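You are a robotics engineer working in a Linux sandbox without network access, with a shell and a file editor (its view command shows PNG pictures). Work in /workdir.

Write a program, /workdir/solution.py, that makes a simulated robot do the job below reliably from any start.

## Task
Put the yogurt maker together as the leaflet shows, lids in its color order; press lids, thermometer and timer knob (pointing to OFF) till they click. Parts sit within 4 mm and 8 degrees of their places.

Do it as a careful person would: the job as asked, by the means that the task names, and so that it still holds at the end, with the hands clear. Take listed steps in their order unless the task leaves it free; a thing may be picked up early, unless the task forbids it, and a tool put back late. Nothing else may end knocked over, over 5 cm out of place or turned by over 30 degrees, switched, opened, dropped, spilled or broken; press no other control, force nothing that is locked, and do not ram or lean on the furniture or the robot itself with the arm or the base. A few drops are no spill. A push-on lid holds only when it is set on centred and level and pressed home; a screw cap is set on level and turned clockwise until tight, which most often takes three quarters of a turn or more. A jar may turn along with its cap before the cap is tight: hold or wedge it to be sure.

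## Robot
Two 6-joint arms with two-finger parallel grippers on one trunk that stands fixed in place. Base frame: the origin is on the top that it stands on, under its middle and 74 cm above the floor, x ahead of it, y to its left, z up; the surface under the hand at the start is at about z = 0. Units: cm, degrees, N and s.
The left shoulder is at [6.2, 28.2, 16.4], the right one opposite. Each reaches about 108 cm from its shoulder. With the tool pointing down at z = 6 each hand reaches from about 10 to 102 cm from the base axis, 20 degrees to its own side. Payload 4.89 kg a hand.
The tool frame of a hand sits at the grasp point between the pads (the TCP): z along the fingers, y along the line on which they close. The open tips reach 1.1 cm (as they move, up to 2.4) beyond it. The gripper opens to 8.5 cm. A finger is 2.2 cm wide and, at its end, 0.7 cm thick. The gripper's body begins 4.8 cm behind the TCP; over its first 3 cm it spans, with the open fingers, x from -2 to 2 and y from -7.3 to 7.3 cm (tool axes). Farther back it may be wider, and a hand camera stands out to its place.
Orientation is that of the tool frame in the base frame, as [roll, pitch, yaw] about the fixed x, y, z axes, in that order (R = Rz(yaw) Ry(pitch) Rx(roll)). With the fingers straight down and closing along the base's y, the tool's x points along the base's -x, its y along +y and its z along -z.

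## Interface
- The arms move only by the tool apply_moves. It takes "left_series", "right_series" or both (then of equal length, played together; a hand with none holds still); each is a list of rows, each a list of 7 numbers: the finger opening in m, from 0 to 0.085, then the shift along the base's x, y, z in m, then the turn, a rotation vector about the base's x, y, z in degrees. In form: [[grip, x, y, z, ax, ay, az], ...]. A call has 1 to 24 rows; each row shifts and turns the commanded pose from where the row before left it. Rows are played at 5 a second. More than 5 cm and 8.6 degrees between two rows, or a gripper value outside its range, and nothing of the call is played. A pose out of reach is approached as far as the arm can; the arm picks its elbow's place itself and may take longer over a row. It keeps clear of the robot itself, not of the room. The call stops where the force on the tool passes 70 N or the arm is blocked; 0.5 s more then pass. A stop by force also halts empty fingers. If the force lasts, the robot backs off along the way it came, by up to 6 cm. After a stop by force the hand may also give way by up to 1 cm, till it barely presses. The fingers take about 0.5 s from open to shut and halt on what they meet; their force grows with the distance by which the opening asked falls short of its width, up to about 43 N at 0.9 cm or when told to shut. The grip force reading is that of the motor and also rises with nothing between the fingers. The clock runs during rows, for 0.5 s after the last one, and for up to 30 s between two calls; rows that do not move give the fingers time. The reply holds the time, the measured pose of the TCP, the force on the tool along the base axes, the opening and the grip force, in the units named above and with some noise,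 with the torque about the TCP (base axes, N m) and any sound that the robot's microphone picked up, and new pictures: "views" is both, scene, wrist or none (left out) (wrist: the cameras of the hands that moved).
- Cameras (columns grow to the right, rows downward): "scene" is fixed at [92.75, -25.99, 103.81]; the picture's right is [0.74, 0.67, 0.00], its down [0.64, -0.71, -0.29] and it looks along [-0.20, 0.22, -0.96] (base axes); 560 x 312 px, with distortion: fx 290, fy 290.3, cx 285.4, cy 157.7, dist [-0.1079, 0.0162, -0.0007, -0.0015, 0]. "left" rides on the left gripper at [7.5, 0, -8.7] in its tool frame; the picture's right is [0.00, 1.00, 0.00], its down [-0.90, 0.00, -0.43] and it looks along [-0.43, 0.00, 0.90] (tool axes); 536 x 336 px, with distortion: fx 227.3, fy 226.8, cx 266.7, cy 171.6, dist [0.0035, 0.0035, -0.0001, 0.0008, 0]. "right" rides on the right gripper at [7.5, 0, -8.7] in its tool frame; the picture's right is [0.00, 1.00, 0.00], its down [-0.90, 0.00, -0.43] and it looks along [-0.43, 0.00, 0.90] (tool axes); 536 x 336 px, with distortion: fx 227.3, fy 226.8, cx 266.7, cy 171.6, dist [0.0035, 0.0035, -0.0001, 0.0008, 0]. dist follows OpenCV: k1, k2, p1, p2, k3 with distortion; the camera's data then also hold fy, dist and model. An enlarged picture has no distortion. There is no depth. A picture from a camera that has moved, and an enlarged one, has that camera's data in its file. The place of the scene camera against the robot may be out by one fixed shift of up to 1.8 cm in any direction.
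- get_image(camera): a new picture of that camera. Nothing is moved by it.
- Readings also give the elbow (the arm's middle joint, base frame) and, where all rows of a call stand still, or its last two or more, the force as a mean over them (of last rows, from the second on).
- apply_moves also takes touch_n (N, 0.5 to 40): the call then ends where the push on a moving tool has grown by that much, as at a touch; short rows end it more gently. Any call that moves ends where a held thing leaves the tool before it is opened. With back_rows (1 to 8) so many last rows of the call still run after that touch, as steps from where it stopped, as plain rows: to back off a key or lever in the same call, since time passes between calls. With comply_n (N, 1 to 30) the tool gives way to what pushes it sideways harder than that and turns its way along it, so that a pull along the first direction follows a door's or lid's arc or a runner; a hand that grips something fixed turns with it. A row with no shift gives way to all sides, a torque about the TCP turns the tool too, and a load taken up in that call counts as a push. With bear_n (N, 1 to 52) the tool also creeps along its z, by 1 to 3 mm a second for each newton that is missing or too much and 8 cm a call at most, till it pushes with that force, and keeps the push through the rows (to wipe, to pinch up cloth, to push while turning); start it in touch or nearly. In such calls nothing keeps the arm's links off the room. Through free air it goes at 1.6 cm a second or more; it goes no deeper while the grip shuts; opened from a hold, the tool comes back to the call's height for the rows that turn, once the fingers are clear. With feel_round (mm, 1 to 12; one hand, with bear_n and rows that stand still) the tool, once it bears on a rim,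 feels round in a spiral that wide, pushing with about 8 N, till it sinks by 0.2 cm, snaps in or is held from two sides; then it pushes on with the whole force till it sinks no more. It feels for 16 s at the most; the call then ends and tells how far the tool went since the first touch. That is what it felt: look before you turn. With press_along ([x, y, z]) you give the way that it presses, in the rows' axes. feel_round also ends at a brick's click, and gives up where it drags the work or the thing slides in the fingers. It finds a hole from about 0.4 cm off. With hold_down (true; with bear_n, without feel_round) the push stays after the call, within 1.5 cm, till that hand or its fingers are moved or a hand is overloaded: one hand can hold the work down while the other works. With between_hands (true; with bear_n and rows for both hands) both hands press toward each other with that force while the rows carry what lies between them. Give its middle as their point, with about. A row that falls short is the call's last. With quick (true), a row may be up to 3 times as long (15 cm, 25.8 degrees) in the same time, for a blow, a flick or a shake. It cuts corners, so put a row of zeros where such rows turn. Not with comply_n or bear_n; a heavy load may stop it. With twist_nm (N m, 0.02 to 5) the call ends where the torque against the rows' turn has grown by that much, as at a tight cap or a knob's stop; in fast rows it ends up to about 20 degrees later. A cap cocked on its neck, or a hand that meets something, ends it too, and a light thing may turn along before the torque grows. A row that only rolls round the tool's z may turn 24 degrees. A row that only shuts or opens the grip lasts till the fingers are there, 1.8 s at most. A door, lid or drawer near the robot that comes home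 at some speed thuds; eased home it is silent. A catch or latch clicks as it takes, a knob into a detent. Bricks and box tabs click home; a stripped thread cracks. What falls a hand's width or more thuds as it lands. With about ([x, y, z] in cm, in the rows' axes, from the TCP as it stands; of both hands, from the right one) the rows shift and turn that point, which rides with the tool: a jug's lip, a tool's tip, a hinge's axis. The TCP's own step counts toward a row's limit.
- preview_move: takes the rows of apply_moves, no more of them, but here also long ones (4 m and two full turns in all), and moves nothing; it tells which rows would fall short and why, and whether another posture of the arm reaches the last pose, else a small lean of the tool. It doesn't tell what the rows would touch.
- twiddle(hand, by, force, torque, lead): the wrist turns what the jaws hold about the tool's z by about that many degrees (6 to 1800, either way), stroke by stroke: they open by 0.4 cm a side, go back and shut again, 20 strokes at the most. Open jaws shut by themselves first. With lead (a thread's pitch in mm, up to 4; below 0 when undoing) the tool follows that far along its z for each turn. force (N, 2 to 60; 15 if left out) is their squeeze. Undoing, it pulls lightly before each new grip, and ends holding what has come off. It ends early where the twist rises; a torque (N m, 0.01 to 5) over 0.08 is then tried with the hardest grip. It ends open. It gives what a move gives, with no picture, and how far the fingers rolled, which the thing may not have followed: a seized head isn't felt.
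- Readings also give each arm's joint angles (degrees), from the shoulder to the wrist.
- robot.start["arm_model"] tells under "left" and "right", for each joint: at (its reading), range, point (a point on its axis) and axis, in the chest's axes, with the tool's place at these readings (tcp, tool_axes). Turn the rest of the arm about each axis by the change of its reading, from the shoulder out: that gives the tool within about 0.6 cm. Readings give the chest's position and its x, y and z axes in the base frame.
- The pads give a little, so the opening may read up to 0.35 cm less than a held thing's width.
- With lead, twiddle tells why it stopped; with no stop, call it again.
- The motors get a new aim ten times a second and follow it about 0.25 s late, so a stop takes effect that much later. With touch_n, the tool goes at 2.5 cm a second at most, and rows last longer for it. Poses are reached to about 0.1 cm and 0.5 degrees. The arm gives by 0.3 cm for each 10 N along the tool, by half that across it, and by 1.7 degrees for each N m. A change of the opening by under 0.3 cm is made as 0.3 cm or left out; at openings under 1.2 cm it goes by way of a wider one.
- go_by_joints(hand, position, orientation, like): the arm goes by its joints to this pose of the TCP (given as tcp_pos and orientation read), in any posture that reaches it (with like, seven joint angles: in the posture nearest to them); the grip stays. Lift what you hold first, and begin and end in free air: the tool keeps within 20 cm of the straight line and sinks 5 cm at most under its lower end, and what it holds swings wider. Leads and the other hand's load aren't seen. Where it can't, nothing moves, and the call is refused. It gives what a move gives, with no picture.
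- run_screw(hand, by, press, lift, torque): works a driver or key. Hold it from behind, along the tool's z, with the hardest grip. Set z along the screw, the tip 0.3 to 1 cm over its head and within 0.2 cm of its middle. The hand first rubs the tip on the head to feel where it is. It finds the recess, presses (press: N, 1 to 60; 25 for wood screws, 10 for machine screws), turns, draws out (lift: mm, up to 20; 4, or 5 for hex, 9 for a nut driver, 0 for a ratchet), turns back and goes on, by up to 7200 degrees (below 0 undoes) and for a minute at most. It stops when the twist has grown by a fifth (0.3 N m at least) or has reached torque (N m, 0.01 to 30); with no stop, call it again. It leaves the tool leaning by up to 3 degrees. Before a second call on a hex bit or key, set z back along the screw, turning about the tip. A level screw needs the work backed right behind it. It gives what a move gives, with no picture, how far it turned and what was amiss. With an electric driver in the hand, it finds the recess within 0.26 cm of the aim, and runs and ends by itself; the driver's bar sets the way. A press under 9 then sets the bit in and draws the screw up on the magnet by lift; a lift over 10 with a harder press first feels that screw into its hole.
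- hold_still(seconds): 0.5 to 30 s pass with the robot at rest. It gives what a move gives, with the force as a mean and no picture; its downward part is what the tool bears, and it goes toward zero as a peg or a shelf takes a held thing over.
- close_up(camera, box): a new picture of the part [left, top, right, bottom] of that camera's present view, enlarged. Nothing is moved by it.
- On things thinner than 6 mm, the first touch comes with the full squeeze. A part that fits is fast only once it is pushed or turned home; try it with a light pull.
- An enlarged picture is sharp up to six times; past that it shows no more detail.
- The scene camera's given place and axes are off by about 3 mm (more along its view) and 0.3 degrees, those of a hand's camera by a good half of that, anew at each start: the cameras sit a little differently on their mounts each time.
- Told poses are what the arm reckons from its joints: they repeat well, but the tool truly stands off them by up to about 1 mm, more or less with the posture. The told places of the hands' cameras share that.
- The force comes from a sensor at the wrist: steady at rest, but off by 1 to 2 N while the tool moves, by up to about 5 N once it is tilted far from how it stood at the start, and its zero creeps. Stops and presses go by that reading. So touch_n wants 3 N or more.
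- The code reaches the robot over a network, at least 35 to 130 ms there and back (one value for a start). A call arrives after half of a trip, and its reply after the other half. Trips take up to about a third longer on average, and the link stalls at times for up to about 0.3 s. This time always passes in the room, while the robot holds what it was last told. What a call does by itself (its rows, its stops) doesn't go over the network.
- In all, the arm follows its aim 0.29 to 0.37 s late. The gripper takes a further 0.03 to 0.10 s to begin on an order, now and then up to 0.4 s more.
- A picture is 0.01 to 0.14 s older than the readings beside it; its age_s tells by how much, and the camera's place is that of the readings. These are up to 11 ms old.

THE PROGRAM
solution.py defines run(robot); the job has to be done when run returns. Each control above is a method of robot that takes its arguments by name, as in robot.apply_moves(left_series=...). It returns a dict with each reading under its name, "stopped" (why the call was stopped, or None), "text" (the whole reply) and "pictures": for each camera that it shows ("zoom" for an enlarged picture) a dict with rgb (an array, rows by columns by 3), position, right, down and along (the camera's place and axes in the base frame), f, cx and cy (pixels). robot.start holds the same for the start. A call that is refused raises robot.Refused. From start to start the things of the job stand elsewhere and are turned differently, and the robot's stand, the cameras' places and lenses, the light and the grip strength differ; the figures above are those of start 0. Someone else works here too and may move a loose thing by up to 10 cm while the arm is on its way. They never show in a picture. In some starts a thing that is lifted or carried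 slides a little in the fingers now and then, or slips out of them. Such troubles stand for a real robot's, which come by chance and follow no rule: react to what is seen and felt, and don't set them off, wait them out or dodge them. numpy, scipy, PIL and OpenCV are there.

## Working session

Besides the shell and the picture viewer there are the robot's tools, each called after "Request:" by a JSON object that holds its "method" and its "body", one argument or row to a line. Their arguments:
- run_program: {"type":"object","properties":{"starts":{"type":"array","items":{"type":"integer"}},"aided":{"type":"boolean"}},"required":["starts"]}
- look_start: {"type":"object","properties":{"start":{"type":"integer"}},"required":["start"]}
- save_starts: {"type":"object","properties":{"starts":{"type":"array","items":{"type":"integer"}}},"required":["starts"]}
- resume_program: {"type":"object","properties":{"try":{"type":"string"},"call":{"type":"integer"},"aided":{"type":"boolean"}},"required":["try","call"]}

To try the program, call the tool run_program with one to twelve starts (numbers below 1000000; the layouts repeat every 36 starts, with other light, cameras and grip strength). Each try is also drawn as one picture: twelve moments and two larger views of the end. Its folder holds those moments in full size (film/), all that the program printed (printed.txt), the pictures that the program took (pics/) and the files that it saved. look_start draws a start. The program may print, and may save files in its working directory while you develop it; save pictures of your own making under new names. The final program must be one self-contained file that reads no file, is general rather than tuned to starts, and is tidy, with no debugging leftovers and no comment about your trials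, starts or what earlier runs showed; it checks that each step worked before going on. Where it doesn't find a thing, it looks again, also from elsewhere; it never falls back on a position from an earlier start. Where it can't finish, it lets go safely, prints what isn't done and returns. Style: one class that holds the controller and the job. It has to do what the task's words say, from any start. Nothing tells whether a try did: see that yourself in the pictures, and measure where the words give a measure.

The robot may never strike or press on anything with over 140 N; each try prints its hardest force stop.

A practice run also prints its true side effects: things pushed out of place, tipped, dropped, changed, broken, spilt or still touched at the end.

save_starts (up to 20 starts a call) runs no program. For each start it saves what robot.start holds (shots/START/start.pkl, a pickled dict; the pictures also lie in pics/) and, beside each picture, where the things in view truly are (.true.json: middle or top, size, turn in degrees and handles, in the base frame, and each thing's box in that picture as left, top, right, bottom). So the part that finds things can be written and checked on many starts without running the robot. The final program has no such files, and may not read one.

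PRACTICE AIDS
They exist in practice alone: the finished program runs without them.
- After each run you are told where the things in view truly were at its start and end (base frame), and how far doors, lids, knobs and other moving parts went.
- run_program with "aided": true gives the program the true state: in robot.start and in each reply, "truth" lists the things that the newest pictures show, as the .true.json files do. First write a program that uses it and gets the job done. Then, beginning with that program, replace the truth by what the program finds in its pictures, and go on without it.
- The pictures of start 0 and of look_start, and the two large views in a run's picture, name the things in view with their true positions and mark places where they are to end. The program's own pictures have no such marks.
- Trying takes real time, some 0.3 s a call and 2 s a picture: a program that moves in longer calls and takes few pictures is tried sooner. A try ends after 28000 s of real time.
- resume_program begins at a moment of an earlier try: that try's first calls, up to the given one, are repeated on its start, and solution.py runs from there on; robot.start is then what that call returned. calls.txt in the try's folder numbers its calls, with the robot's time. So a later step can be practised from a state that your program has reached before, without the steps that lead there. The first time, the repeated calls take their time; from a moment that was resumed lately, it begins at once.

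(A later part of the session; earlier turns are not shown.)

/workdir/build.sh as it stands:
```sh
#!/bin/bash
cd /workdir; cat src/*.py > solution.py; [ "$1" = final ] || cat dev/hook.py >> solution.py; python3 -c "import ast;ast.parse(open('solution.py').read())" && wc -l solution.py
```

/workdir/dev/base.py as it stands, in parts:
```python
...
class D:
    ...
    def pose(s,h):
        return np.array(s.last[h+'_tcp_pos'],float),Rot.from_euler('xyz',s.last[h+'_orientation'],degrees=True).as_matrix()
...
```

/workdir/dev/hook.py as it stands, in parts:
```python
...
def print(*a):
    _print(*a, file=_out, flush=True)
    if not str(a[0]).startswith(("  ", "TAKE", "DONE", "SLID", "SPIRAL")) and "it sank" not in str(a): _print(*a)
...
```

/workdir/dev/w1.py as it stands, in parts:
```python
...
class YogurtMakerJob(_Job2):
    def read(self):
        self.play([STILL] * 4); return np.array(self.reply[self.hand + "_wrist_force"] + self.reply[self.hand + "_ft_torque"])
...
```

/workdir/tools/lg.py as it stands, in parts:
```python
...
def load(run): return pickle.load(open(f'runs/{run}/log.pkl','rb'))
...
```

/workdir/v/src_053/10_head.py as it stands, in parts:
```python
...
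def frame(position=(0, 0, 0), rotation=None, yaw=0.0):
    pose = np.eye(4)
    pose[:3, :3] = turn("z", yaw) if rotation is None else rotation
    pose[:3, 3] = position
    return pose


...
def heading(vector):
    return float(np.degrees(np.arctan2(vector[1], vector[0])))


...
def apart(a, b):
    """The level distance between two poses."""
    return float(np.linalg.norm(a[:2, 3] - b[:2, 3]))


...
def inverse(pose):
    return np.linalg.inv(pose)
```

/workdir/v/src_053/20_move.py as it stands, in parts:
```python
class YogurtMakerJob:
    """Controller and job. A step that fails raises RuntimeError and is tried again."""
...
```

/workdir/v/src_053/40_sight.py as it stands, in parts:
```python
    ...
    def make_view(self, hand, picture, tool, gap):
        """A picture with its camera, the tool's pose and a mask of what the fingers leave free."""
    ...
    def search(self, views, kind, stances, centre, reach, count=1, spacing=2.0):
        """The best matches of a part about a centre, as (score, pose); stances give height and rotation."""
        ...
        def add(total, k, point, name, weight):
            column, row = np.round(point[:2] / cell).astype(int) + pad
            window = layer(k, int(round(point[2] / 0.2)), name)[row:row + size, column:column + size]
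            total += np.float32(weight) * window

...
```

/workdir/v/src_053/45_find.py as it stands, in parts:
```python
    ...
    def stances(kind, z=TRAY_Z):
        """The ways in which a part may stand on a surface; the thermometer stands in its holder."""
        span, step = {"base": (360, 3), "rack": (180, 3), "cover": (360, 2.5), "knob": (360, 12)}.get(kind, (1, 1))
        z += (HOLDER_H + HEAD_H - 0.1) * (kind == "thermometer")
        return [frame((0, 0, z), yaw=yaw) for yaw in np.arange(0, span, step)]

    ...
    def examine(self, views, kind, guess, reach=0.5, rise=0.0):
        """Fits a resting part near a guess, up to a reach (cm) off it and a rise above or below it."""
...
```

View /tmp/m.png

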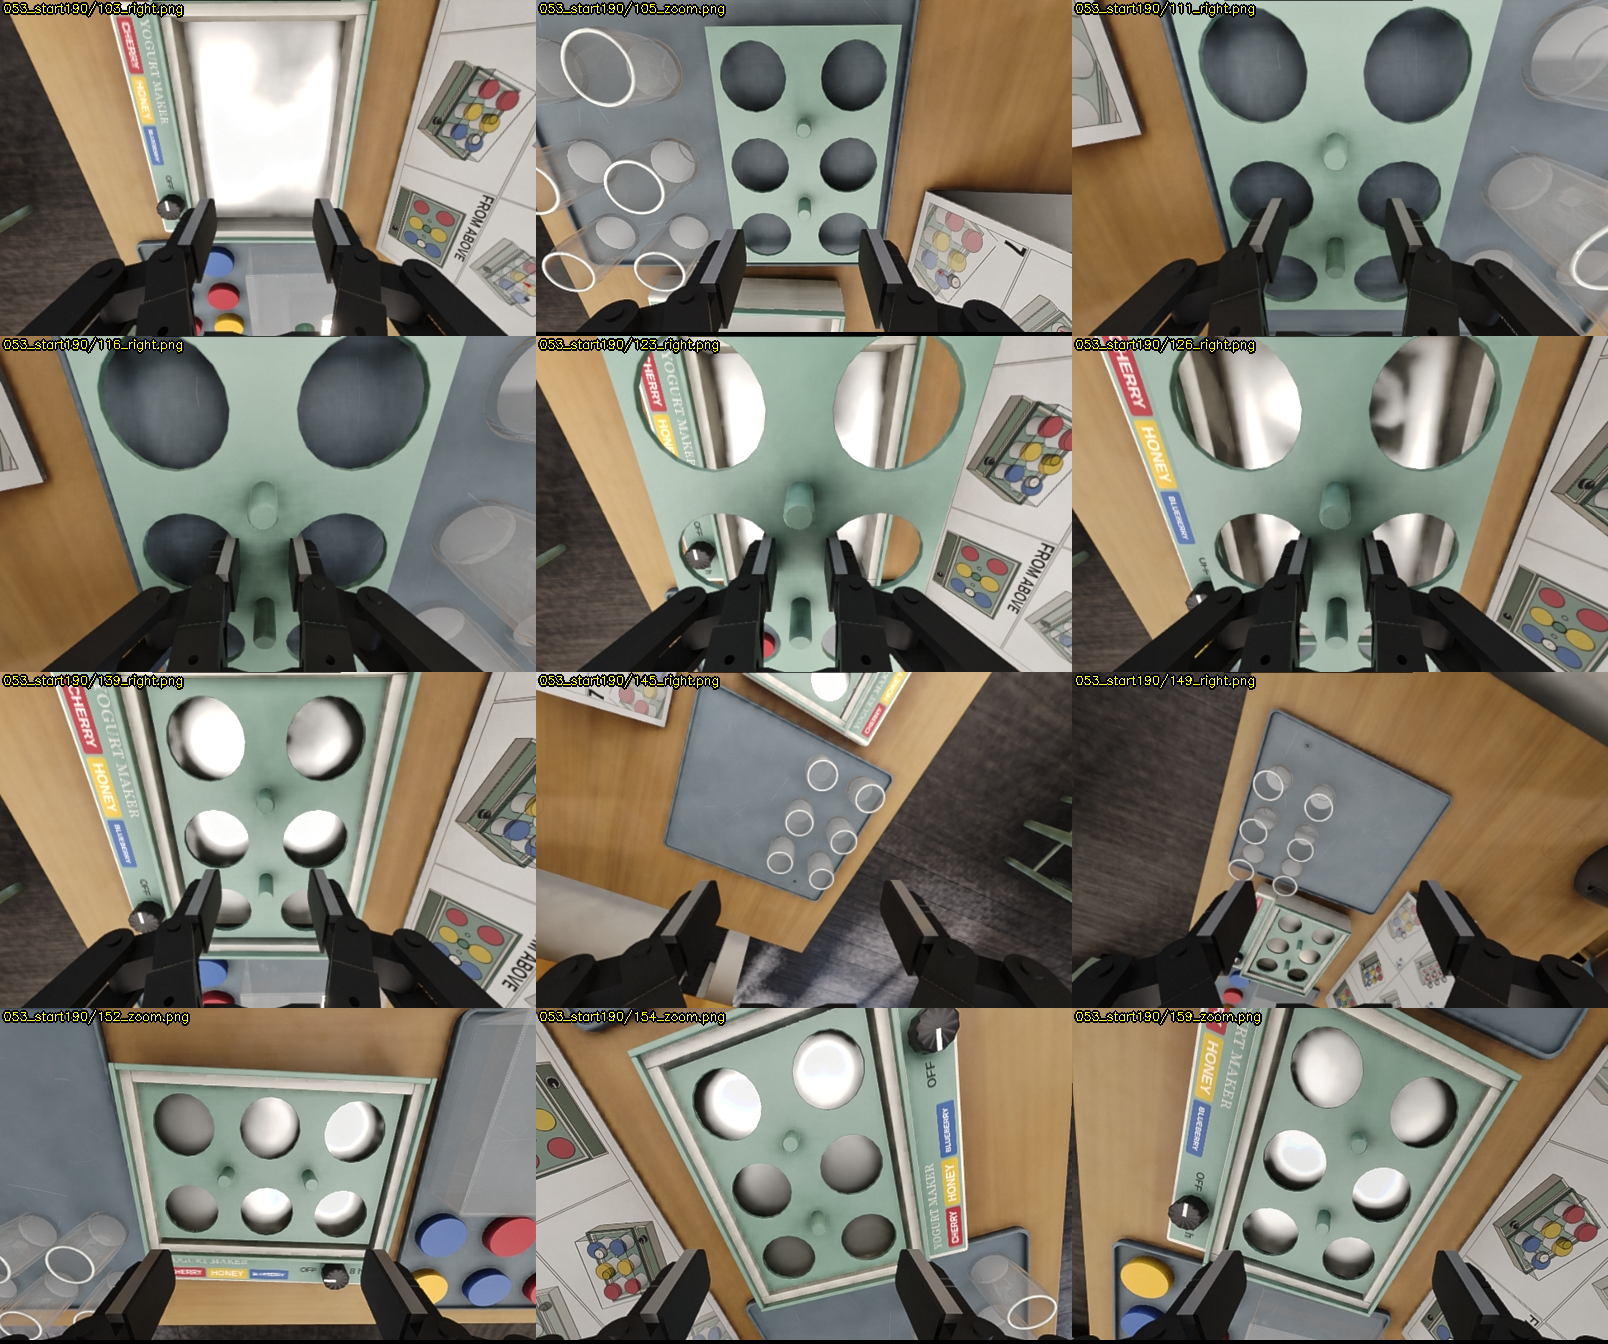

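```bash
cd /workdir && cat > solution.py <<'EOF'
import numpy as np
np.set_printoptions(precision=2, suppress=True, linewidth=200)
def run(robot):
    def show(r):
        print(r["time_s"], r["left_tcp_pos"], r["left_wrist_force"], [l for l in r["text"].splitlines() if not l.startswith(("left_", "right_", "chest", "time_s", "stops so far"))])
    show(robot.start)
    def truth():
        r = robot.get_image(camera="scene"); r2 = robot.get_image(camera="left")
        print([(t["name"], t["centre"], t["tilt"]) for t in r["truth"] + r2["truth"] if "therm" in t["name"] or "cover" in t["name"]])
    truth()
    for k in range(14):
        r = robot.apply_moves(left_series=[[0, 0, 0, -0.001, 0, 0, 0]] * 2); show(r)
        if r["left_wrist_force"][2] > 50 or r["stopped"]: break
    truth()
EOF
```

```text
(no output)
```

Request:
{"method": "resume_program", "body": {
  "try": "053_start181",
  "call": 633,
  "aided": true
}}

```text
start 181: the program ran to its end; ended at 996 s after 16 calls; force stops 0; side effects: yog gauge is still touched; picture: runs/055_start181/film.png
truly, at the start (base frame, cm): yogurt maker base middle [51.8, -10.5, 2.9], turned 89.0 degrees; jar rack middle [43.2, -37.6, 2.8], turned 89.0 degrees; yogurt jar middle [63.4, -45.7, 3.9], turned 89.0 degrees; yogurt jar middle [55.5, -45.6, 3.9], turned 89.0 degrees; yogurt jar middle [63.6, -37.8, 3.9], turned 89.0 degrees; yogurt jar middle [55.7, -37.7, 3.9], turned 89.0 degrees; yogurt jar middle [63.7, -29.9, 3.9], turned 89.0 degrees; yogurt jar middle [55.8, -29.8, 3.9], turned 89.0 degrees; clear cover middle [44.9, 18.6, 4.4], turned 90.0 degrees; red jar lid middle [57.8, 17.6, 1.1], turned 90.0 degrees; red jar lid middle [65.6, 25.6, 1.1], turned 90.0 degrees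; yellow jar lid middle [66.3, 10.8, 1.1], turned -6.0 degrees; yellow jar lid middle [57.8, 25.6, 1.1], turned 90.0 degrees; blue jar lid middle [65.6, 17.6, 1.1], turned 90.0 degrees; blue jar lid middle [57.8, 9.6, 1.1], turned 90.0 degrees; dial thermometer middle [58.2, 31.8, 2.2], turned -139.0 degrees
truly, at the end (base frame, cm): yogurt maker base middle [51.8, -10.5, 2.9], turned 89.0 degrees; jar rack middle [49.6, -10.4, 4.5], turned 89.0 degrees; yogurt jar middle [53.5, -17.6, 5.6], turned 49.0 degrees; yogurt jar middle [45.7, -17.5, 5.6], turned 128.0 degrees; yogurt jar middle [53.6, -10.5, 5.6], turned 48.0 degrees; yogurt jar middle [45.9, -10.2, 5.6], turned 49.0 degrees; yogurt jar middle [53.6, -3.2, 5.6], turned -157.0 degrees; yogurt jar middle [45.9, -3.0, 5.6], turned 4.0 degrees; clear cover middle [49.7, -10.7, 8.9], turned 89.0 degrees; red jar lid middle [45.7, -17.5, 8.7], turned 89.0 degrees; red jar lid middle [53.5, -17.6, 8.7], turned 125.0 degrees; yellow jar lid middle [53.6, -10.5, 8.7], turned -58.0 degrees; yellow jar lid middle [45.9, -10.2, 8.7], turned 70.0 degrees; blue jar lid middle [53.6, -3.2, 8.7], turned 100.0 degrees; blue jar lid middle [45.9, -3.0, 8.7], turned 90.0 degrees; dial thermometer middle [49.9, -3.5, 9.7], turned 90.0 degrees
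982.9 [49.78, -3.38, 14.62] [0.0, 0.8, 0.2] ["left joints allow a turn about the tool's z of: [210.0, -130.0]", "stopped in row 10 (left hand): the force on the tool changed by as much as was asked; the commanded pose now lies on the row's line, as far along as the tool got"]
[('clear cover', [49.7, -10.7, 8.9], 0), ('dial thermometer', [49.9, -3.5, 9.8], 0), ('clear cover', [49.7, -10.7, 8.9], 0), ('dial thermometer', [49.9, -3.5, 9.8], 0)]
984.0 [49.78, -3.38, 14.62] [-0.6, 1.6, 3.9] ["left joints allow a turn about the tool's z of: [210.0, -130.0]"]
985.1 [49.79, -3.39, 14.62] [-1.4, 2.0, 8.5] ["left joints allow a turn about the tool's z of: [210.0, -130.0]"]
986.1 [49.79, -3.41, 14.61] [-2.3, 2.4, 12.7] ["left joints allow a turn about the tool's z of: [210.0, -130.0]"]
987.1 [49.84, -3.44, 14.51] [-2.8, 3.1, 15.1] ["left joints allow a turn about the tool's z of: [210.0, -130.0]"]
988.2 [49.84, -3.44, 14.51] [-3.9, 4.2, 19.8] ["left joints allow a turn about the tool's z of: [210.0, -130.0]"]
989.2 [49.84, -3.44, 14.51] [-5.0, 5.4, 24.2] ["left joints allow a turn about the tool's z of: [210.0, -130.0]"]
990.2 [49.85, -3.44, 14.5] [-5.6, 6.0, 28.5] ["left joints allow a turn about the tool's z of: [210.0, -130.0]"]
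991.4 [49.86, -3.44, 14.5] [-7.0, 6.2, 33.0] ["left joints allow a turn about the tool's z of: [210.0, -130.0]"]
992.4 [49.86, -3.43, 14.5] [-5.3, 5.2, 37.1] ["left joints allow a turn about the tool's z of: [210.0, -130.0]"]
993.5 [49.86, -3.42, 14.49] [-8.9, 8.0, 41.9] ["left joints allow a turn about the tool's z of: [210.0, -130.0]"]
994.5 [49.87, -3.42, 14.49] [-9.8, 8.6, 46.5] ["left joints allow a turn about the tool's z of: [210.0, -130.0]"]
995.5 [49.87, -3.42, 14.49] [-10.7, 9.3, 50.9] ["left joints allow a turn about the tool's z of: [210.0, -130.0]"]
[('clear cover', [49.7, -10.7, 8.9], 0), ('dial thermometer', [49.9, -3.5, 9.7], 0), ('clear cover', [49.7, -10.7, 8.9], 0), ('dial thermometer', [49.9, -3.5, 9.7], 0)]
```

```bash
cd /workdir && cat > solution.py <<'EOF'
import numpy as np
np.set_printoptions(precision=2, suppress=True, linewidth=200)
def run(robot):
    def show(r):
        print(r["time_s"], r["left_tcp_pos"], r["left_finger_gap"], r["left_wrist_force"], [l for l in r["text"].splitlines() if not l.startswith(("left_", "right_", "chest", "time_s", "stops so far", "left joints"))])
    show(robot.start)
    def truth():
        r = robot.get_image(camera="scene"); r2 = robot.get_image(camera="left")
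        print([(t["centre"], t["tilt"]) for t in r["truth"] + r2["truth"] if "therm" in t["name"]][:1])
    truth()
    for k in range(3):
        show(robot.hold_still(seconds=4)); truth()
EOF
```

```text
(no output)
```

Request:
{"method": "resume_program", "body": {
  "try": "053_start181",
  "call": 607,
  "aided": true
}}

```text
start 181: the program ran to its end; ended at 955 s after 11 calls; force stops 0; side effects: none; picture: runs/056_start181/film.png
truly, at the start (base frame, cm): yogurt maker base middle [51.8, -10.5, 2.9], turned 89.0 degrees; jar rack middle [43.2, -37.6, 2.8], turned 89.0 degrees; yogurt jar middle [63.4, -45.7, 3.9], turned 89.0 degrees; yogurt jar middle [55.5, -45.6, 3.9], turned 89.0 degrees; yogurt jar middle [63.6, -37.8, 3.9], turned 89.0 degrees; yogurt jar middle [55.7, -37.7, 3.9], turned 89.0 degrees; yogurt jar middle [63.7, -29.9, 3.9], turned 89.0 degrees; yogurt jar middle [55.8, -29.8, 3.9], turned 89.0 degrees; clear cover middle [44.9, 18.6, 4.4], turned 90.0 degrees; red jar lid middle [57.8, 17.6, 1.1], turned 90.0 degrees; red jar lid middle [65.6, 25.6, 1.1], turned 90.0 degrees; yellow jar lid middle [66.3, 10.8, 1.1], turned -6.0 degrees; yellow jar lid middle [57.8, 25.6, 1.1], turned 90.0 degrees; blue jar lid middle [65.6, 17.6, 1.1], turned 90.0 degrees; blue jar lid middle [57.8, 9.6, 1.1], turned 90.0 degrees; dial thermometer middle [58.2, 31.8, 2.2], turned -139.0 degrees
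truly, at the end (base frame, cm): yogurt maker base middle [51.8, -10.5, 2.9], turned 89.0 degrees; jar rack middle [49.6, -10.4, 4.5], turned 89.0 degrees; yogurt jar middle [53.5, -17.6, 5.6], turned 49.0 degrees; yogurt jar middle [45.7, -17.5, 5.6], turned 128.0 degrees; yogurt jar middle [53.6, -10.5, 5.6], turned 48.0 degrees; yogurt jar middle [45.9, -10.2, 5.6], turned 49.0 degrees; yogurt jar middle [53.6, -3.2, 5.6], turned -157.0 degrees; yogurt jar middle [45.9, -3.0, 5.6], turned 4.0 degrees; clear cover middle [49.7, -10.7, 8.9], turned 89.0 degrees; red jar lid middle [45.7, -17.5, 8.7], turned 89.0 degrees; red jar lid middle [53.5, -17.6, 8.7], turned 125.0 degrees; yellow jar lid middle [53.6, -10.5, 8.7], turned -58.0 degrees; yellow jar lid middle [45.9, -10.2, 8.7], turned 70.0 degrees; blue jar lid middle [53.6, -3.2, 8.7], turned 100.0 degrees; blue jar lid middle [45.9, -3.0, 8.7], turned 90.0 degrees; dial thermometer middle [49.9, -3.5, 9.8], turned 66.0 degrees
940.6 [49.79, -1.72, 13.67] 4.55 [-0.6, 3.6, -1.0] ['heard: snap']
[([49.9, -3.5, 9.8], 0)]
945.3 [49.79, -1.72, 13.67] 4.55 [-0.7, 3.3, -1.2] []
[([49.9, -3.5, 9.8], 0)]
949.9 [49.79, -1.72, 13.67] 4.55 [-0.7, 3.6, -1.0] []
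[([49.9, -3.5, 9.8], 0)]
954.6 [49.79, -1.72, 13.67] 4.55 [-0.3, 3.7, -1.3] []
[([49.9, -3.5, 9.8], 0)]
```

```bash
cd /workdir && ./build.sh final && cat > tools/off.py <<'EOF'
import sys, json, pickle, cv2, numpy as np
sys.path.insert(0, '/workdir')
from types import SimpleNamespace
import solution as S
np.set_printoptions(precision=2, suppress=True, linewidth=200)
def job():
    return S.YogurtMakerJob(SimpleNamespace(start=pickle.load(open('/workdir/shots/10/start.pkl', 'rb'))))
def view(J, path, hand, gap):
    c = json.load(open(path[:-4] + '.json')); c['rgb'] = cv2.imread(path)[..., ::-1]
    told = S.frame(c['position'], S.Rotation.from_matrix(np.stack([c['right'], c['down'], c['along']], 1)).as_matrix())
    L = J.lens[hand]; tool = told @ S.inverse(L.told) @ L.tool
    return J.make_view(hand, c, tool, gap)
def logged(J, v):
    w = J.make_view(v['hand'], v['picture'], v['tool'], v['gap']); w.pose = v['pose']
    w.free = np.unpackbits(v['free'])[:w.free.size].reshape(w.free.shape); return w
EOF
cat > /tmp/t.py <<'EOF'
exec(open('tools/off.py').read())
J = job(); st = pickle.load(open('runs/054_start190/states.pkl', 'rb')); d = pickle.loads(st[min(st)]); J.mount = d['mount']; J.base = d['base']
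print('base', J.base.pose[:3, 3])
P = 'runs/053_start190/pics/'
guess = J.base.pose @ S.frame((0, 0, S.WELL_Z))
for names, gap in ((['139_right'], 4.9), (['152_zoom', '154_zoom', '156_zoom'], 8.5), (['159_zoom'], 5.4), (['161_right'], 5.4), (['163_zoom'], 5.4), (['167_zoom', '169_zoom', '171_zoom'], 5.4), (['185_zoom','187_zoom','189_zoom'], 8.5)):
    V = [view(J, P + n + '.png', 'right', gap) for n in names]
    f = J.examine(V, 'rack', guess); print(names, 'examine', f.pose[:3, 3], round(f.match, 2))
    for sc, p in J.search(V, 'rack', J.stances('rack', S.WELL_Z), guess[:3, 3], 10, 2, 1.0): print('   search', round(sc, 2), p[:3, 3], round(S.heading(p[:3, 0])))
EOF
python3 /tmp/t.py
```

```text
1340 solution.py
base [58.66  3.31  0.  ]
['139_right'] examine [58.46  3.16  2.2 ] 0.7
   search 0.37 [57.41  5.56  2.2 ] 87
   search 0.36 [56.16  2.31  2.2 ] 132
['152_zoom', '154_zoom', '156_zoom'] examine [58.5   3.12  2.2 ] 0.82
   search 0.41 [58.66  3.06  2.2 ] 87
   search 0.38 [61.41  0.06  2.2 ] 0
['159_zoom'] examine [58.47  3.19  2.2 ] 0.76
   search 0.39 [54.16 -4.44  2.2 ] 0
   search 0.39 [57.66  5.56  2.2 ] 87
['161_right'] examine [58.46  3.17  2.2 ] 0.78
   search 0.44 [57.41  5.56  2.2 ] 87
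   search 0.41 [60.41  5.31  2.2 ] 87
['163_zoom'] examine [58.47  3.2   2.2 ] 0.81
   search 0.44 [57.41  5.56  2.2 ] 87
   search 0.42 [58.41  5.81  2.2 ] 81
['167_zoom', '169_zoom', '171_zoom'] examine [58.49  3.12  2.2 ] 0.79
   search 0.31 [61.41  8.31  2.2 ] 177
   search 0.3 [54.41 -0.19  2.2 ] 177
['185_zoom', '187_zoom', '189_zoom'] examine [58.51  3.12  2.2 ] 0.81
   search 0.42 [58.66  3.06  2.2 ] 87
   search 0.39 [54.91  0.31  2.2 ] 0
```

```bash
cd /workdir && ls runs/*/log.pkl | wc -l && cat > /tmp/c.py <<'EOF'
import pickle, glob
out = []
for f in sorted(glob.glob('runs/0[2-5]*/log.pkl')):
    try: L = pickle.load(open(f, 'rb'))
    except Exception as e: continue
    got = {}
    for e in L:
        if e['kind'] == 'rack' and e['what'] in ('search-survey', 'search-sight') and e['match'] > 0.55 and e['what'] not in got: got[e['what']] = e
    out += [(f.split('/')[1], e) for e in got.values()]
seen, keep = set(), []
for n, e in out[::-1]:
    k = (n.split('start')[1], e['what'])
    if k not in seen: seen.add(k); keep.append((n, e))
print(len(keep)); pickle.dump(keep, open('/tmp/racks.pkl', 'wb'))
EOF
python3 /tmp/c.py
cat > /tmp/t.py <<'EOF'
exec(open('tools/off.py').read())
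J = job(); st = pickle.load(open('runs/054_start190/states.pkl', 'rb')); d = pickle.loads(st[min(st)]); J.mount = d['mount']; J.base = d['base']
old = J.patches
def variant(mode):
    def patches(kind, lying):
        (p, _, _), (h, _, _) = g = old(kind, lying)
        return {'old': g, 'green': [(p, 'green', 1), (h, 'green', -1)], 'both': g + [(p, 'green', 1), (h, 'green', -1)]}[mode]
    return patches
P = 'runs/053_start190/pics/'; guess = J.base.pose @ S.frame((0, 0, S.WELL_Z))
R = pickle.load(open('/tmp/racks.pkl', 'rb'))
for mode in sys.argv[1:]:
    J.patches = variant(mode); print(mode)
    for names, gap in ((['139_right'], 4.9), (['152_zoom', '154_zoom', '156_zoom'], 8.5), (['159_zoom'], 5.4), (['161_right'], 5.4), (['167_zoom', '169_zoom', '171_zoom'], 5.4)):
        V = [view(J, P + n + '.png', 'right', gap) for n in names]
        print('  ', [(round(sc, 2), p[:2, 3].round(1).tolist(), round(S.heading(p[:3, 0]))) for sc, p in J.search(V, 'rack', J.stances('rack', S.WELL_Z), guess[:3, 3], 10, 2, 2.0)])
    res = []
    for n, e in R:
        V = [logged(J, v) for v in e['views']]
        (sc, p), (sc2, _) = J.search(V, 'rack', J.stances('rack'), e['pose'][:2, 3] + (1.1, -2.1), 12, 2, 3.0)
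        res.append((round(sc, 2), round(sc2, 2), round(S.apart(p, e['pose']), 1), n, e['what'][7:]))
    res.sort(); print('  lowest', res[:8]); print('  median', res[len(res) // 2], 'off', [r for r in res if r[2] > 0.6], 'second max', max(r[1] for r in res))
EOF
(OMP_NUM_THREADS=1 python3 /tmp/t.py green > /tmp/g.txt & OMP_NUM_THREADS=1 python3 /tmp/t.py both old > /tmp/b.txt; wait); cat /tmp/g.txt /tmp/b.txt
```

```text
113
112
green
   [(0.66, [58.4, 3.1], 87), (0.53, [54.9, -0.4], 177)]
   [(0.83, [58.4, 3.1], 87), (0.57, [55.4, 7.1], 177)]
   [(0.79, [58.4, 3.1], 87), (0.58, [58.2, -3.7], 87)]
   [(0.82, [58.4, 2.8], 87), (0.6, [54.9, -0.4], 177)]
   [(0.79, [58.7, 3.1], 87), (0.53, [55.4, 7.1], 177)]
  lowest [(0.26, 0.24, 0.2, '041_start41', 'sight'), (0.34, 0.23, 0.1, '041_start41', 'survey'), (0.36, 0.25, 0.2, '033_start24', 'survey'), (0.36, 0.26, 0.1, '034_start91', 'survey'), (0.37, 0.3, 0.2, '034_start91', 'sight'), (0.4, 0.31, 0.2, '022_start24', 'sight'), (0.41, 0.3, 0.2, '032_start25', 'survey'), (0.42, 0.3, 0.2, '026_start11', 'survey')]
  median (0.81, 0.55, 0.2, '036_start117', 'sight') off [] second max 0.64
both
   [(0.35, [58.4, 3.1], 87), (0.32, [54.9, -0.7], 177)]
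   [(0.59, [58.7, 3.1], 87), (0.44, [54.9, 0.1], 177)]
   [(0.38, [58.7, 3.3], 87), (0.29, [54.9, -0.7], 177)]
   [(0.39, [58.4, 3.3], 87), (0.28, [66.7, 2.8], 87)]
   [(0.51, [58.7, 3.1], 87), (0.37, [54.9, -0.4], 0)]
  lowest [(0.54, 0.43, 0.1, '041_start41', 'sight'), (0.6, 0.37, 0.1, '041_start41', 'survey'), (0.6, 0.45, 0.2, '034_start91', 'sight'), (0.61, 0.41, 0.1, '034_start91', 'survey'), (0.61, 0.45, 0.1, '022_start24', 'sight'), (0.62, 0.4, 0.2, '033_start24', 'survey'), (0.65, 0.44, 0.1, '034_start94', 'survey'), (0.65, 0.44, 0.2, '032_start25', 'survey')]
  median (0.87, 0.61, 0.2, '036_start117', 'sight') off [] second max 0.67
old
   [(0.37, [57.4, 5.6], 87), (0.36, [56.2, 2.3], 132)]
   [(0.41, [58.7, 3.1], 87), (0.38, [61.4, 0.1], 0)]
   [(0.39, [54.2, -4.4], 0), (0.39, [57.7, 5.6], 87)]
   [(0.44, [57.4, 5.6], 87), (0.41, [60.4, 5.3], 87)]
   [(0.31, [61.4, 8.3], 177), (0.3, [54.4, -0.2], 177)]
  lowest [(0.75, 0.5, 0.1, '022_start35', 'survey'), (0.78, 0.52, 0.2, '022_start1', 'survey'), (0.81, 0.58, 0.2, '052_start54', 'sight'), (0.86, 0.57, 0.2, '021_start0', 'survey'), (0.86, 0.64, 0.2, '052_start54', 'survey'), (0.87, 0.6, 0.2, '026_start7', 'sight'), (0.87, 0.61, 0.2, '022_start9', 'sight'), (0.87, 0.67, 0.2, '021_start0', 'sight')]
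  median (0.9, 0.71, 0.2, '052_start5', 'sight') off [] second max 0.71
```

```bash
cd /workdir && grep -h -B1 -A1 "SPIRAL" runs/0[3-5]*/log.txt | grep -v "^--" | cut -c1-260 | head -60; echo; grep -h "feel in enter" runs/0[3-5]*/log.txt | head -20; echo; grep -h "feel in close_in\|feel in t" runs/0[3-5]*/log.txt | head -30; grep -n -B8 -A3 "Trying again" runs/054_start190/log.txt | cut -c1-170
```

```text
  c745 sink left 3.42 F [1.6, -2.4, -0.2] T [0.21, 0.18, -0.17]
SPIRAL c746 ["left joints allow a turn about the tool's z of: [80.0, -260.0]", 'the left tool went since the first touch: [0.0, 0.16, -0.68]', 'stopped in row 3 (left hand): it sank and bears again, or is held from two sides; the commanded pose is now the meas
STOP c746 1273.8 stopped in row 3 (left hand): it sank and bears again, or is held from two sides; the commanded pose is now the measured one
  c75 sink left 0.73 F [0.0, 0.0, -0.5] T [0.02, 0.04, -0.01]
SPIRAL c76 ["right joints allow a turn about the tool's z of: [150.0, -190.0]", 'the right tool went since the first touch: [-0.1, -0.03, 0.02]', 'stopped in row 3 (right hand): it sank and bears again, or is held from two sides; the commanded pose is now the 
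STOP c76 151.8 stopped in row 3 (right hand): it sank and bears again, or is held from two sides; the commanded pose is now the measured one
  c52 sink left 0.72 F [-0.5, -0.4, -0.7] T [0.06, -0.09, 0.02]
SPIRAL c53 ["right joints allow a turn about the tool's z of: [160.0, -180.0]", 'the right tool went since the first touch: [-0.1, -0.09, 0.02]', 'stopped in row 3 (right hand): it sank and bears again, or is held from two sides; the commanded pose is now the 
STOP c53 107.7 stopped in row 3 (right hand): it sank and bears again, or is held from two sides; the commanded pose is now the measured one
  c59 sink left 0.88 F [0.6, 0.5, 0.8] T [-0.05, 0.03, 0.0]
SPIRAL c60 ["right joints allow a turn about the tool's z of: [80.0, -270.0]", 'the right tool went since the first touch: [0.03, 0.15, -0.72]', 'stopped in row 3 (right hand): it sank and bears again, or is held from two sides; the commanded pose is now the m
STOP c60 122.3 stopped in row 3 (right hand): it sank and bears again, or is held from two sides; the commanded pose is now the measured one
  c49 sink left 0.79 F [-0.3, -0.4, -1.1] T [0.05, -0.04, -0.01]
SPIRAL c50 ["right joints allow a turn about the tool's z of: [160.0, -180.0]", 'the right tool went since the first touch: [-0.07, -0.11, 0.02]', 'stopped in row 3 (right hand): it sank and bears again, or is held from two sides; the commanded pose is now the
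STOP c50 98.3 stopped in row 3 (right hand): it sank and bears again, or is held from two sides; the commanded pose is now the measured one
  c30 sink left 0.38 F [0.6, 0.2, -1.6] T [-0.07, 0.03, 0.01]
SPIRAL c31 ["left joints allow a turn about the tool's z of: [120.0, -220.0]", 'the left tool went since the first touch: [0.19, 0.16, -0.39]', 'stopped in row 3 (left hand): it sank and bears again, or is held from two sides; the commanded pose is now the mea
STOP c31 782.8 stopped in row 3 (left hand): it sank and bears again, or is held from two sides; the commanded pose is now the measured one
  c45 sink left 0.62 F [-0.4, -0.3, -0.4] T [0.04, -0.04, 0.0]
SPIRAL c46 ["right joints allow a turn about the tool's z of: [160.0, -180.0]", 'the right tool went since the first touch: [0.09, 0.1, 0.02]', 'stopped in row 3 (right hand): it sank and bears again, or is held from two sides; the commanded pose is now the me
STOP c46 94.6 stopped in row 3 (right hand): it sank and bears again, or is held from two sides; the commanded pose is now the measured one
  c60 sink left 0.88 F [-0.3, 0.8, 0.2] T [-0.1, -0.06, -0.01]
SPIRAL c61 ["right joints allow a turn about the tool's z of: [170.0, -170.0]", 'the right tool went since the first touch: [-0.24, 0.01, -0.72]', 'stopped in row 3 (right hand): it sank and bears again, or is held from two sides; the commanded pose is now the
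STOP c61 118.6 stopped in row 3 (right hand): it sank and bears again, or is held from two sides; the commanded pose is now the measured one
  c531 sink left 0.39 F [0.8, -0.4, -2.3] T [0.01, 0.14, -0.01]
SPIRAL c532 ["left joints allow a turn about the tool's z of: [120.0, -230.0]", 'the left tool went since the first touch: [-0.39, 0.22, -0.31]', 'stopped in row 3 (left hand): it sank and bears again, or is held from two sides; the commanded pose is now the m
STOP c532 818.1 stopped in row 3 (left hand): it sank and bears again, or is held from two sides; the commanded pose is now the measured one
  c590 sink left 3.18 F [1.0, 0.9, 0.0] T [-0.06, 0.03, -0.15]
SPIRAL c591 ["left joints allow a turn about the tool's z of: [100.0, -240.0]", 'the left tool went since the first touch: [0.0, 0.03, -0.54]', 'stopped in row 3 (left hand): it sank and bears again, or is held from two sides; the commanded pose is now the mea
STOP c591 928.3 stopped in row 3 (left hand): it sank and bears again, or is held from two sides; the commanded pose is now the measured one
  c55 sink left 0.90 F [0.1, 0.0, 0.7] T [-0.01, 0.01, 0.01]
SPIRAL c56 ["right joints allow a turn about the tool's z of: [70.0, -280.0]", 'the right tool went since the first touch: [-0.07, 0.06, 0.01]', 'stopped in row 3 (right hand): it sank and bears again, or is held from two sides; the commanded pose is now the m
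STOP c56 105.0 stopped in row 3 (right hand): it sank and bears again, or is held from two sides; the commanded pose is now the measured one
  c46 sink left 0.79 F [0.2, -0.5, -0.2] T [0.07, 0.03, 0.01]
SPIRAL c47 ["right joints allow a turn about the tool's z of: [160.0, -180.0]", 'the right tool went since the first touch: [-0.1, -0.07, 0.01]', 'stopped in row 3 (right hand): it sank and bears again, or is held from two sides; the commanded pose is now the 
STOP c47 96.5 stopped in row 3 (right hand): it sank and bears again, or is held from two sides; the commanded pose is now the measured one
  c501 sink left 0.35 F [-0.5, 0.4, -2.5] T [-0.07, -0.08, 0.0]
SPIRAL c502 ["left joints allow a turn about the tool's z of: [120.0, -220.0]", 'the left tool went since the first touch: [-0.01, 0.05, -0.06]', 'stopped in row 3 (left hand): it sank and bears again, or is held from two sides; the commanded pose is now the m
STOP c502 751.4 stopped in row 3 (left hand): it sank and bears again, or is held from two sides; the commanded pose is now the measured one
  c563 sink left 3.81 F [-0.2, 3.7, -0.6] T [-0.42, -0.07, 0.06]
SPIRAL c564 ["left joints allow a turn about the tool's z of: [100.0, -240.0]", 'the left tool went since the first touch: [-0.21, 0.22, -1.8]', 'stopped in row 3 (left hand): it sank and bears again, or is held from two sides; the commanded pose is now the me
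STOP c564 870.3 stopped in row 3 (left hand): it sank and bears again, or is held from two sides; the commanded pose is now the measured one

  c308 feel in enter left 0.19 F [0.7, -0.3, -0.2]
  c290 feel in enter left 0.18 F [-0.9, 0.0, -1.1]
  c458 feel in enter left 3.94 F [0.1, 0.2, 1.0]
  c463 feel in enter left 3.94 F [-0.2, 0.4, 0.5]
  c468 feel in enter left 3.92 F [0.2, 0.2, 0.8]
  c312 feel in enter left 0.16 F [-0.5, 0.2, 0.5]

  c63 feel in take left 1.84 F [0.3, -0.2, 0.6]
  c85 feel in take left 1.78 F [-0.1, -0.5, 0.0]
  c103 feel in take left 1.81 F [-0.1, -0.3, 0.7]
  c125 feel in take left 1.84 F [0.3, -0.7, -0.2]
  c148 feel in take left 1.78 F [0.0, -0.8, -0.1]
  c170 feel in take left 1.76 F [0.0, -1.0, -0.2]
  c335 feel in travel left 0.16 F [-0.3, 0.2, 0.8]
  c402 feel in travel left 0.17 F [-0.6, -0.2, 1.1]
  c395 feel in travel left 0.17 F [0.4, -0.2, 0.6]
  c31 feel in travel left 0.15 F [0.1, -0.5, 0.3]
  c476 feel in travel left 0.16 F [-0.6, -0.1, -0.2]
  c66 feel in travel left 0.15 F [0.2, -0.3, 0.0]
  c316 feel in take left 1.55 F [0.1, -1.2, -0.2]
  c373 feel in travel left 6.97 F [-0.7, -0.2, -0.1]
  c688 feel in take left 1.82 F [-0.5, 0.3, 2.2]
  c727 feel in take left 1.79 F [-0.4, 0.4, 1.5]
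  c763 feel in take left 1.91 F [-0.3, 0.1, 1.6]
  c805 feel in take left 1.87 F [-0.4, 1.0, 1.0]
  c842 feel in take left 1.84 F [0.3, -0.1, 0.9]
  c877 feel in take left 1.87 F [-0.2, 0.8, 0.7]
  c920 feel in take left 1.88 F [0.1, 0.3, 1.2]
  c319 feel in travel left 9.00 F [2.4, -1.3, 2.4]
  c523 feel in travel left 4.62 F [3.2, -1.3, 1.6]
  c493 feel in travel left 4.72 F [0.8, -0.2, -1.1]
  c178 feel in travel left 7.10 F [1.0, -1.7, -2.8]
  c507 feel in travel left 0.19 F [-0.6, 3.1, -3.2]
  c496 feel in take left 0.17 F [-0.6, 0.2, -1.3]
  c435 feel in travel left 1.07 F [-0.7, 0.4, 0.8]
  c505 feel in travel left 0.93 F [-1.0, 1.1, 1.3]
  c575 feel in travel left 0.70 F [-0.6, 0.7, 1.2]
162-  c223 torque [-0.01, 0.006, 0.001] load None
163-TAKE jar c223 t=373.3 yaw 0 lean 0 room 9.00
164-  #66 c226 take jar at [ 74.31 -31.09   0.5 ] yaw 0.0 tilt 0.0 m0.94 s1.00 err [-0.09  0.11  0.  ] yaw -90.0 truetilt 0
165-  #67 c234 take jar at [ 74.3 -31.    0.5] yaw 0.0 tilt 0.0 m0.79 s0.82 err [-0.1  0.1  0. ] yaw -90.0 truetilt 1
166-  gap 4.81 held [0.01 0.07 6.05]
167-  #68 c237 check_load jar at [64.9  -6.29 10.95] yaw -39.7 tilt 0.3 m0.45 s0.75 err [-0.11  0.1   2.45] yaw -90.7 truetilt 1
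168-  #68 c237 check_load jar at [64.75 -6.02 10.85] yaw -39.7 tilt 0.3 m0.44 s0.78 err [-0.27  0.37  2.35] yaw -90.7 truetilt 1
169-  #68 c237 check_load jar at [65.12 -6.33 11.42] yaw -39.7 tilt 6.5 m0.46 s0.79 err [ 0.4  -0.19  2.89] yaw -90.7 truetilt 1
170:Trying again: the jar has slid in the fingers
171-  c240 sink left 2.55 F [0.0, 0.3, 0.4] T [-0.03, -0.02, -0.01]
172-  #70 c250 search-survey jar at [ 74.26 -31.08   0.5 ] yaw 0.0 tilt 0.0 m0.94 s0.00 err [-0.04  0.12  0.  ] yaw -90.0 truetilt 0
173-  #71 c252 search-sight jar at [ 74.26 -31.08   0.5 ] yaw 0.0 tilt 0.0 m0.97 s0.00 err [-0.04  0.12  0.  ] yaw -90.0 truetilt 0
--
383-  #141 c558 find_seat cover at [58.57  3.28  4.98] yaw 86.7 tilt 0.0 m0.73 s1.00 err [-0.13  0.08 -0.07] yaw -0.3 truetilt 0
384-  #142 c559 find_seat grommet at [59.02 10.49 10.98] yaw 86.7 tilt 0.0 m1.00 s1.00 
385-  #143 c562 check_load dial at [59.09 10.41 16.78] yaw 86.9 tilt 0.1 m1.00 s0.99 err [-0.11  0.11 -0.02] yaw -0.1 truetilt 0
386-  load [ 0.02 -0.02 -0.  ] [-0.   -0.   -0.05] gap 3.4
387-  c568 sink left 2.20 F [0.3, -1.2, -1.2] T [0.18, 0.06, 0.04]
388-  #144 c571 put thermometer at [58.98 10.51 14.44] yaw 86.7 tilt 0.0 m0.76 s1.00 err [-0.12  0.11  0.04] yaw 4.7 truetilt 0
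389-  #144 c571 put dial at [59.01 10.51 14.44] yaw 81.8 tilt 0.0 m0.99 s1.00 err [-0.09  0.11  0.04] yaw -0.2 truetilt 0
390-  #144 c571 put dial at [59.01 10.51 14.44] yaw 81.8 tilt 0.0 m0.99 s1.00 err [-0.09  0.11  0.04] yaw -0.2 truetilt 0
391:Trying again: the thermometer is not on its seat
392-  #146 c580 search-survey holder at [70.95 45.68  0.5 ] yaw 0.0 tilt 0.0 m0.44 s0.00 
393-  #149 c587 search-puzzle_out thermometer at [59.01 10.39 14.44] yaw 81.8 tilt 0.0 m0.87 s0.00 err [-0.09 -0.01  0.04] yaw -0.2 truetilt 0
394-  #149 c587 search-puzzle_out thermometer at [58.01 10.26 14.44] yaw 81.8 tilt 0.0 m0.55 s0.00 err [-1.09 -0.14  0.04] yaw -0.2 truetilt 0
```

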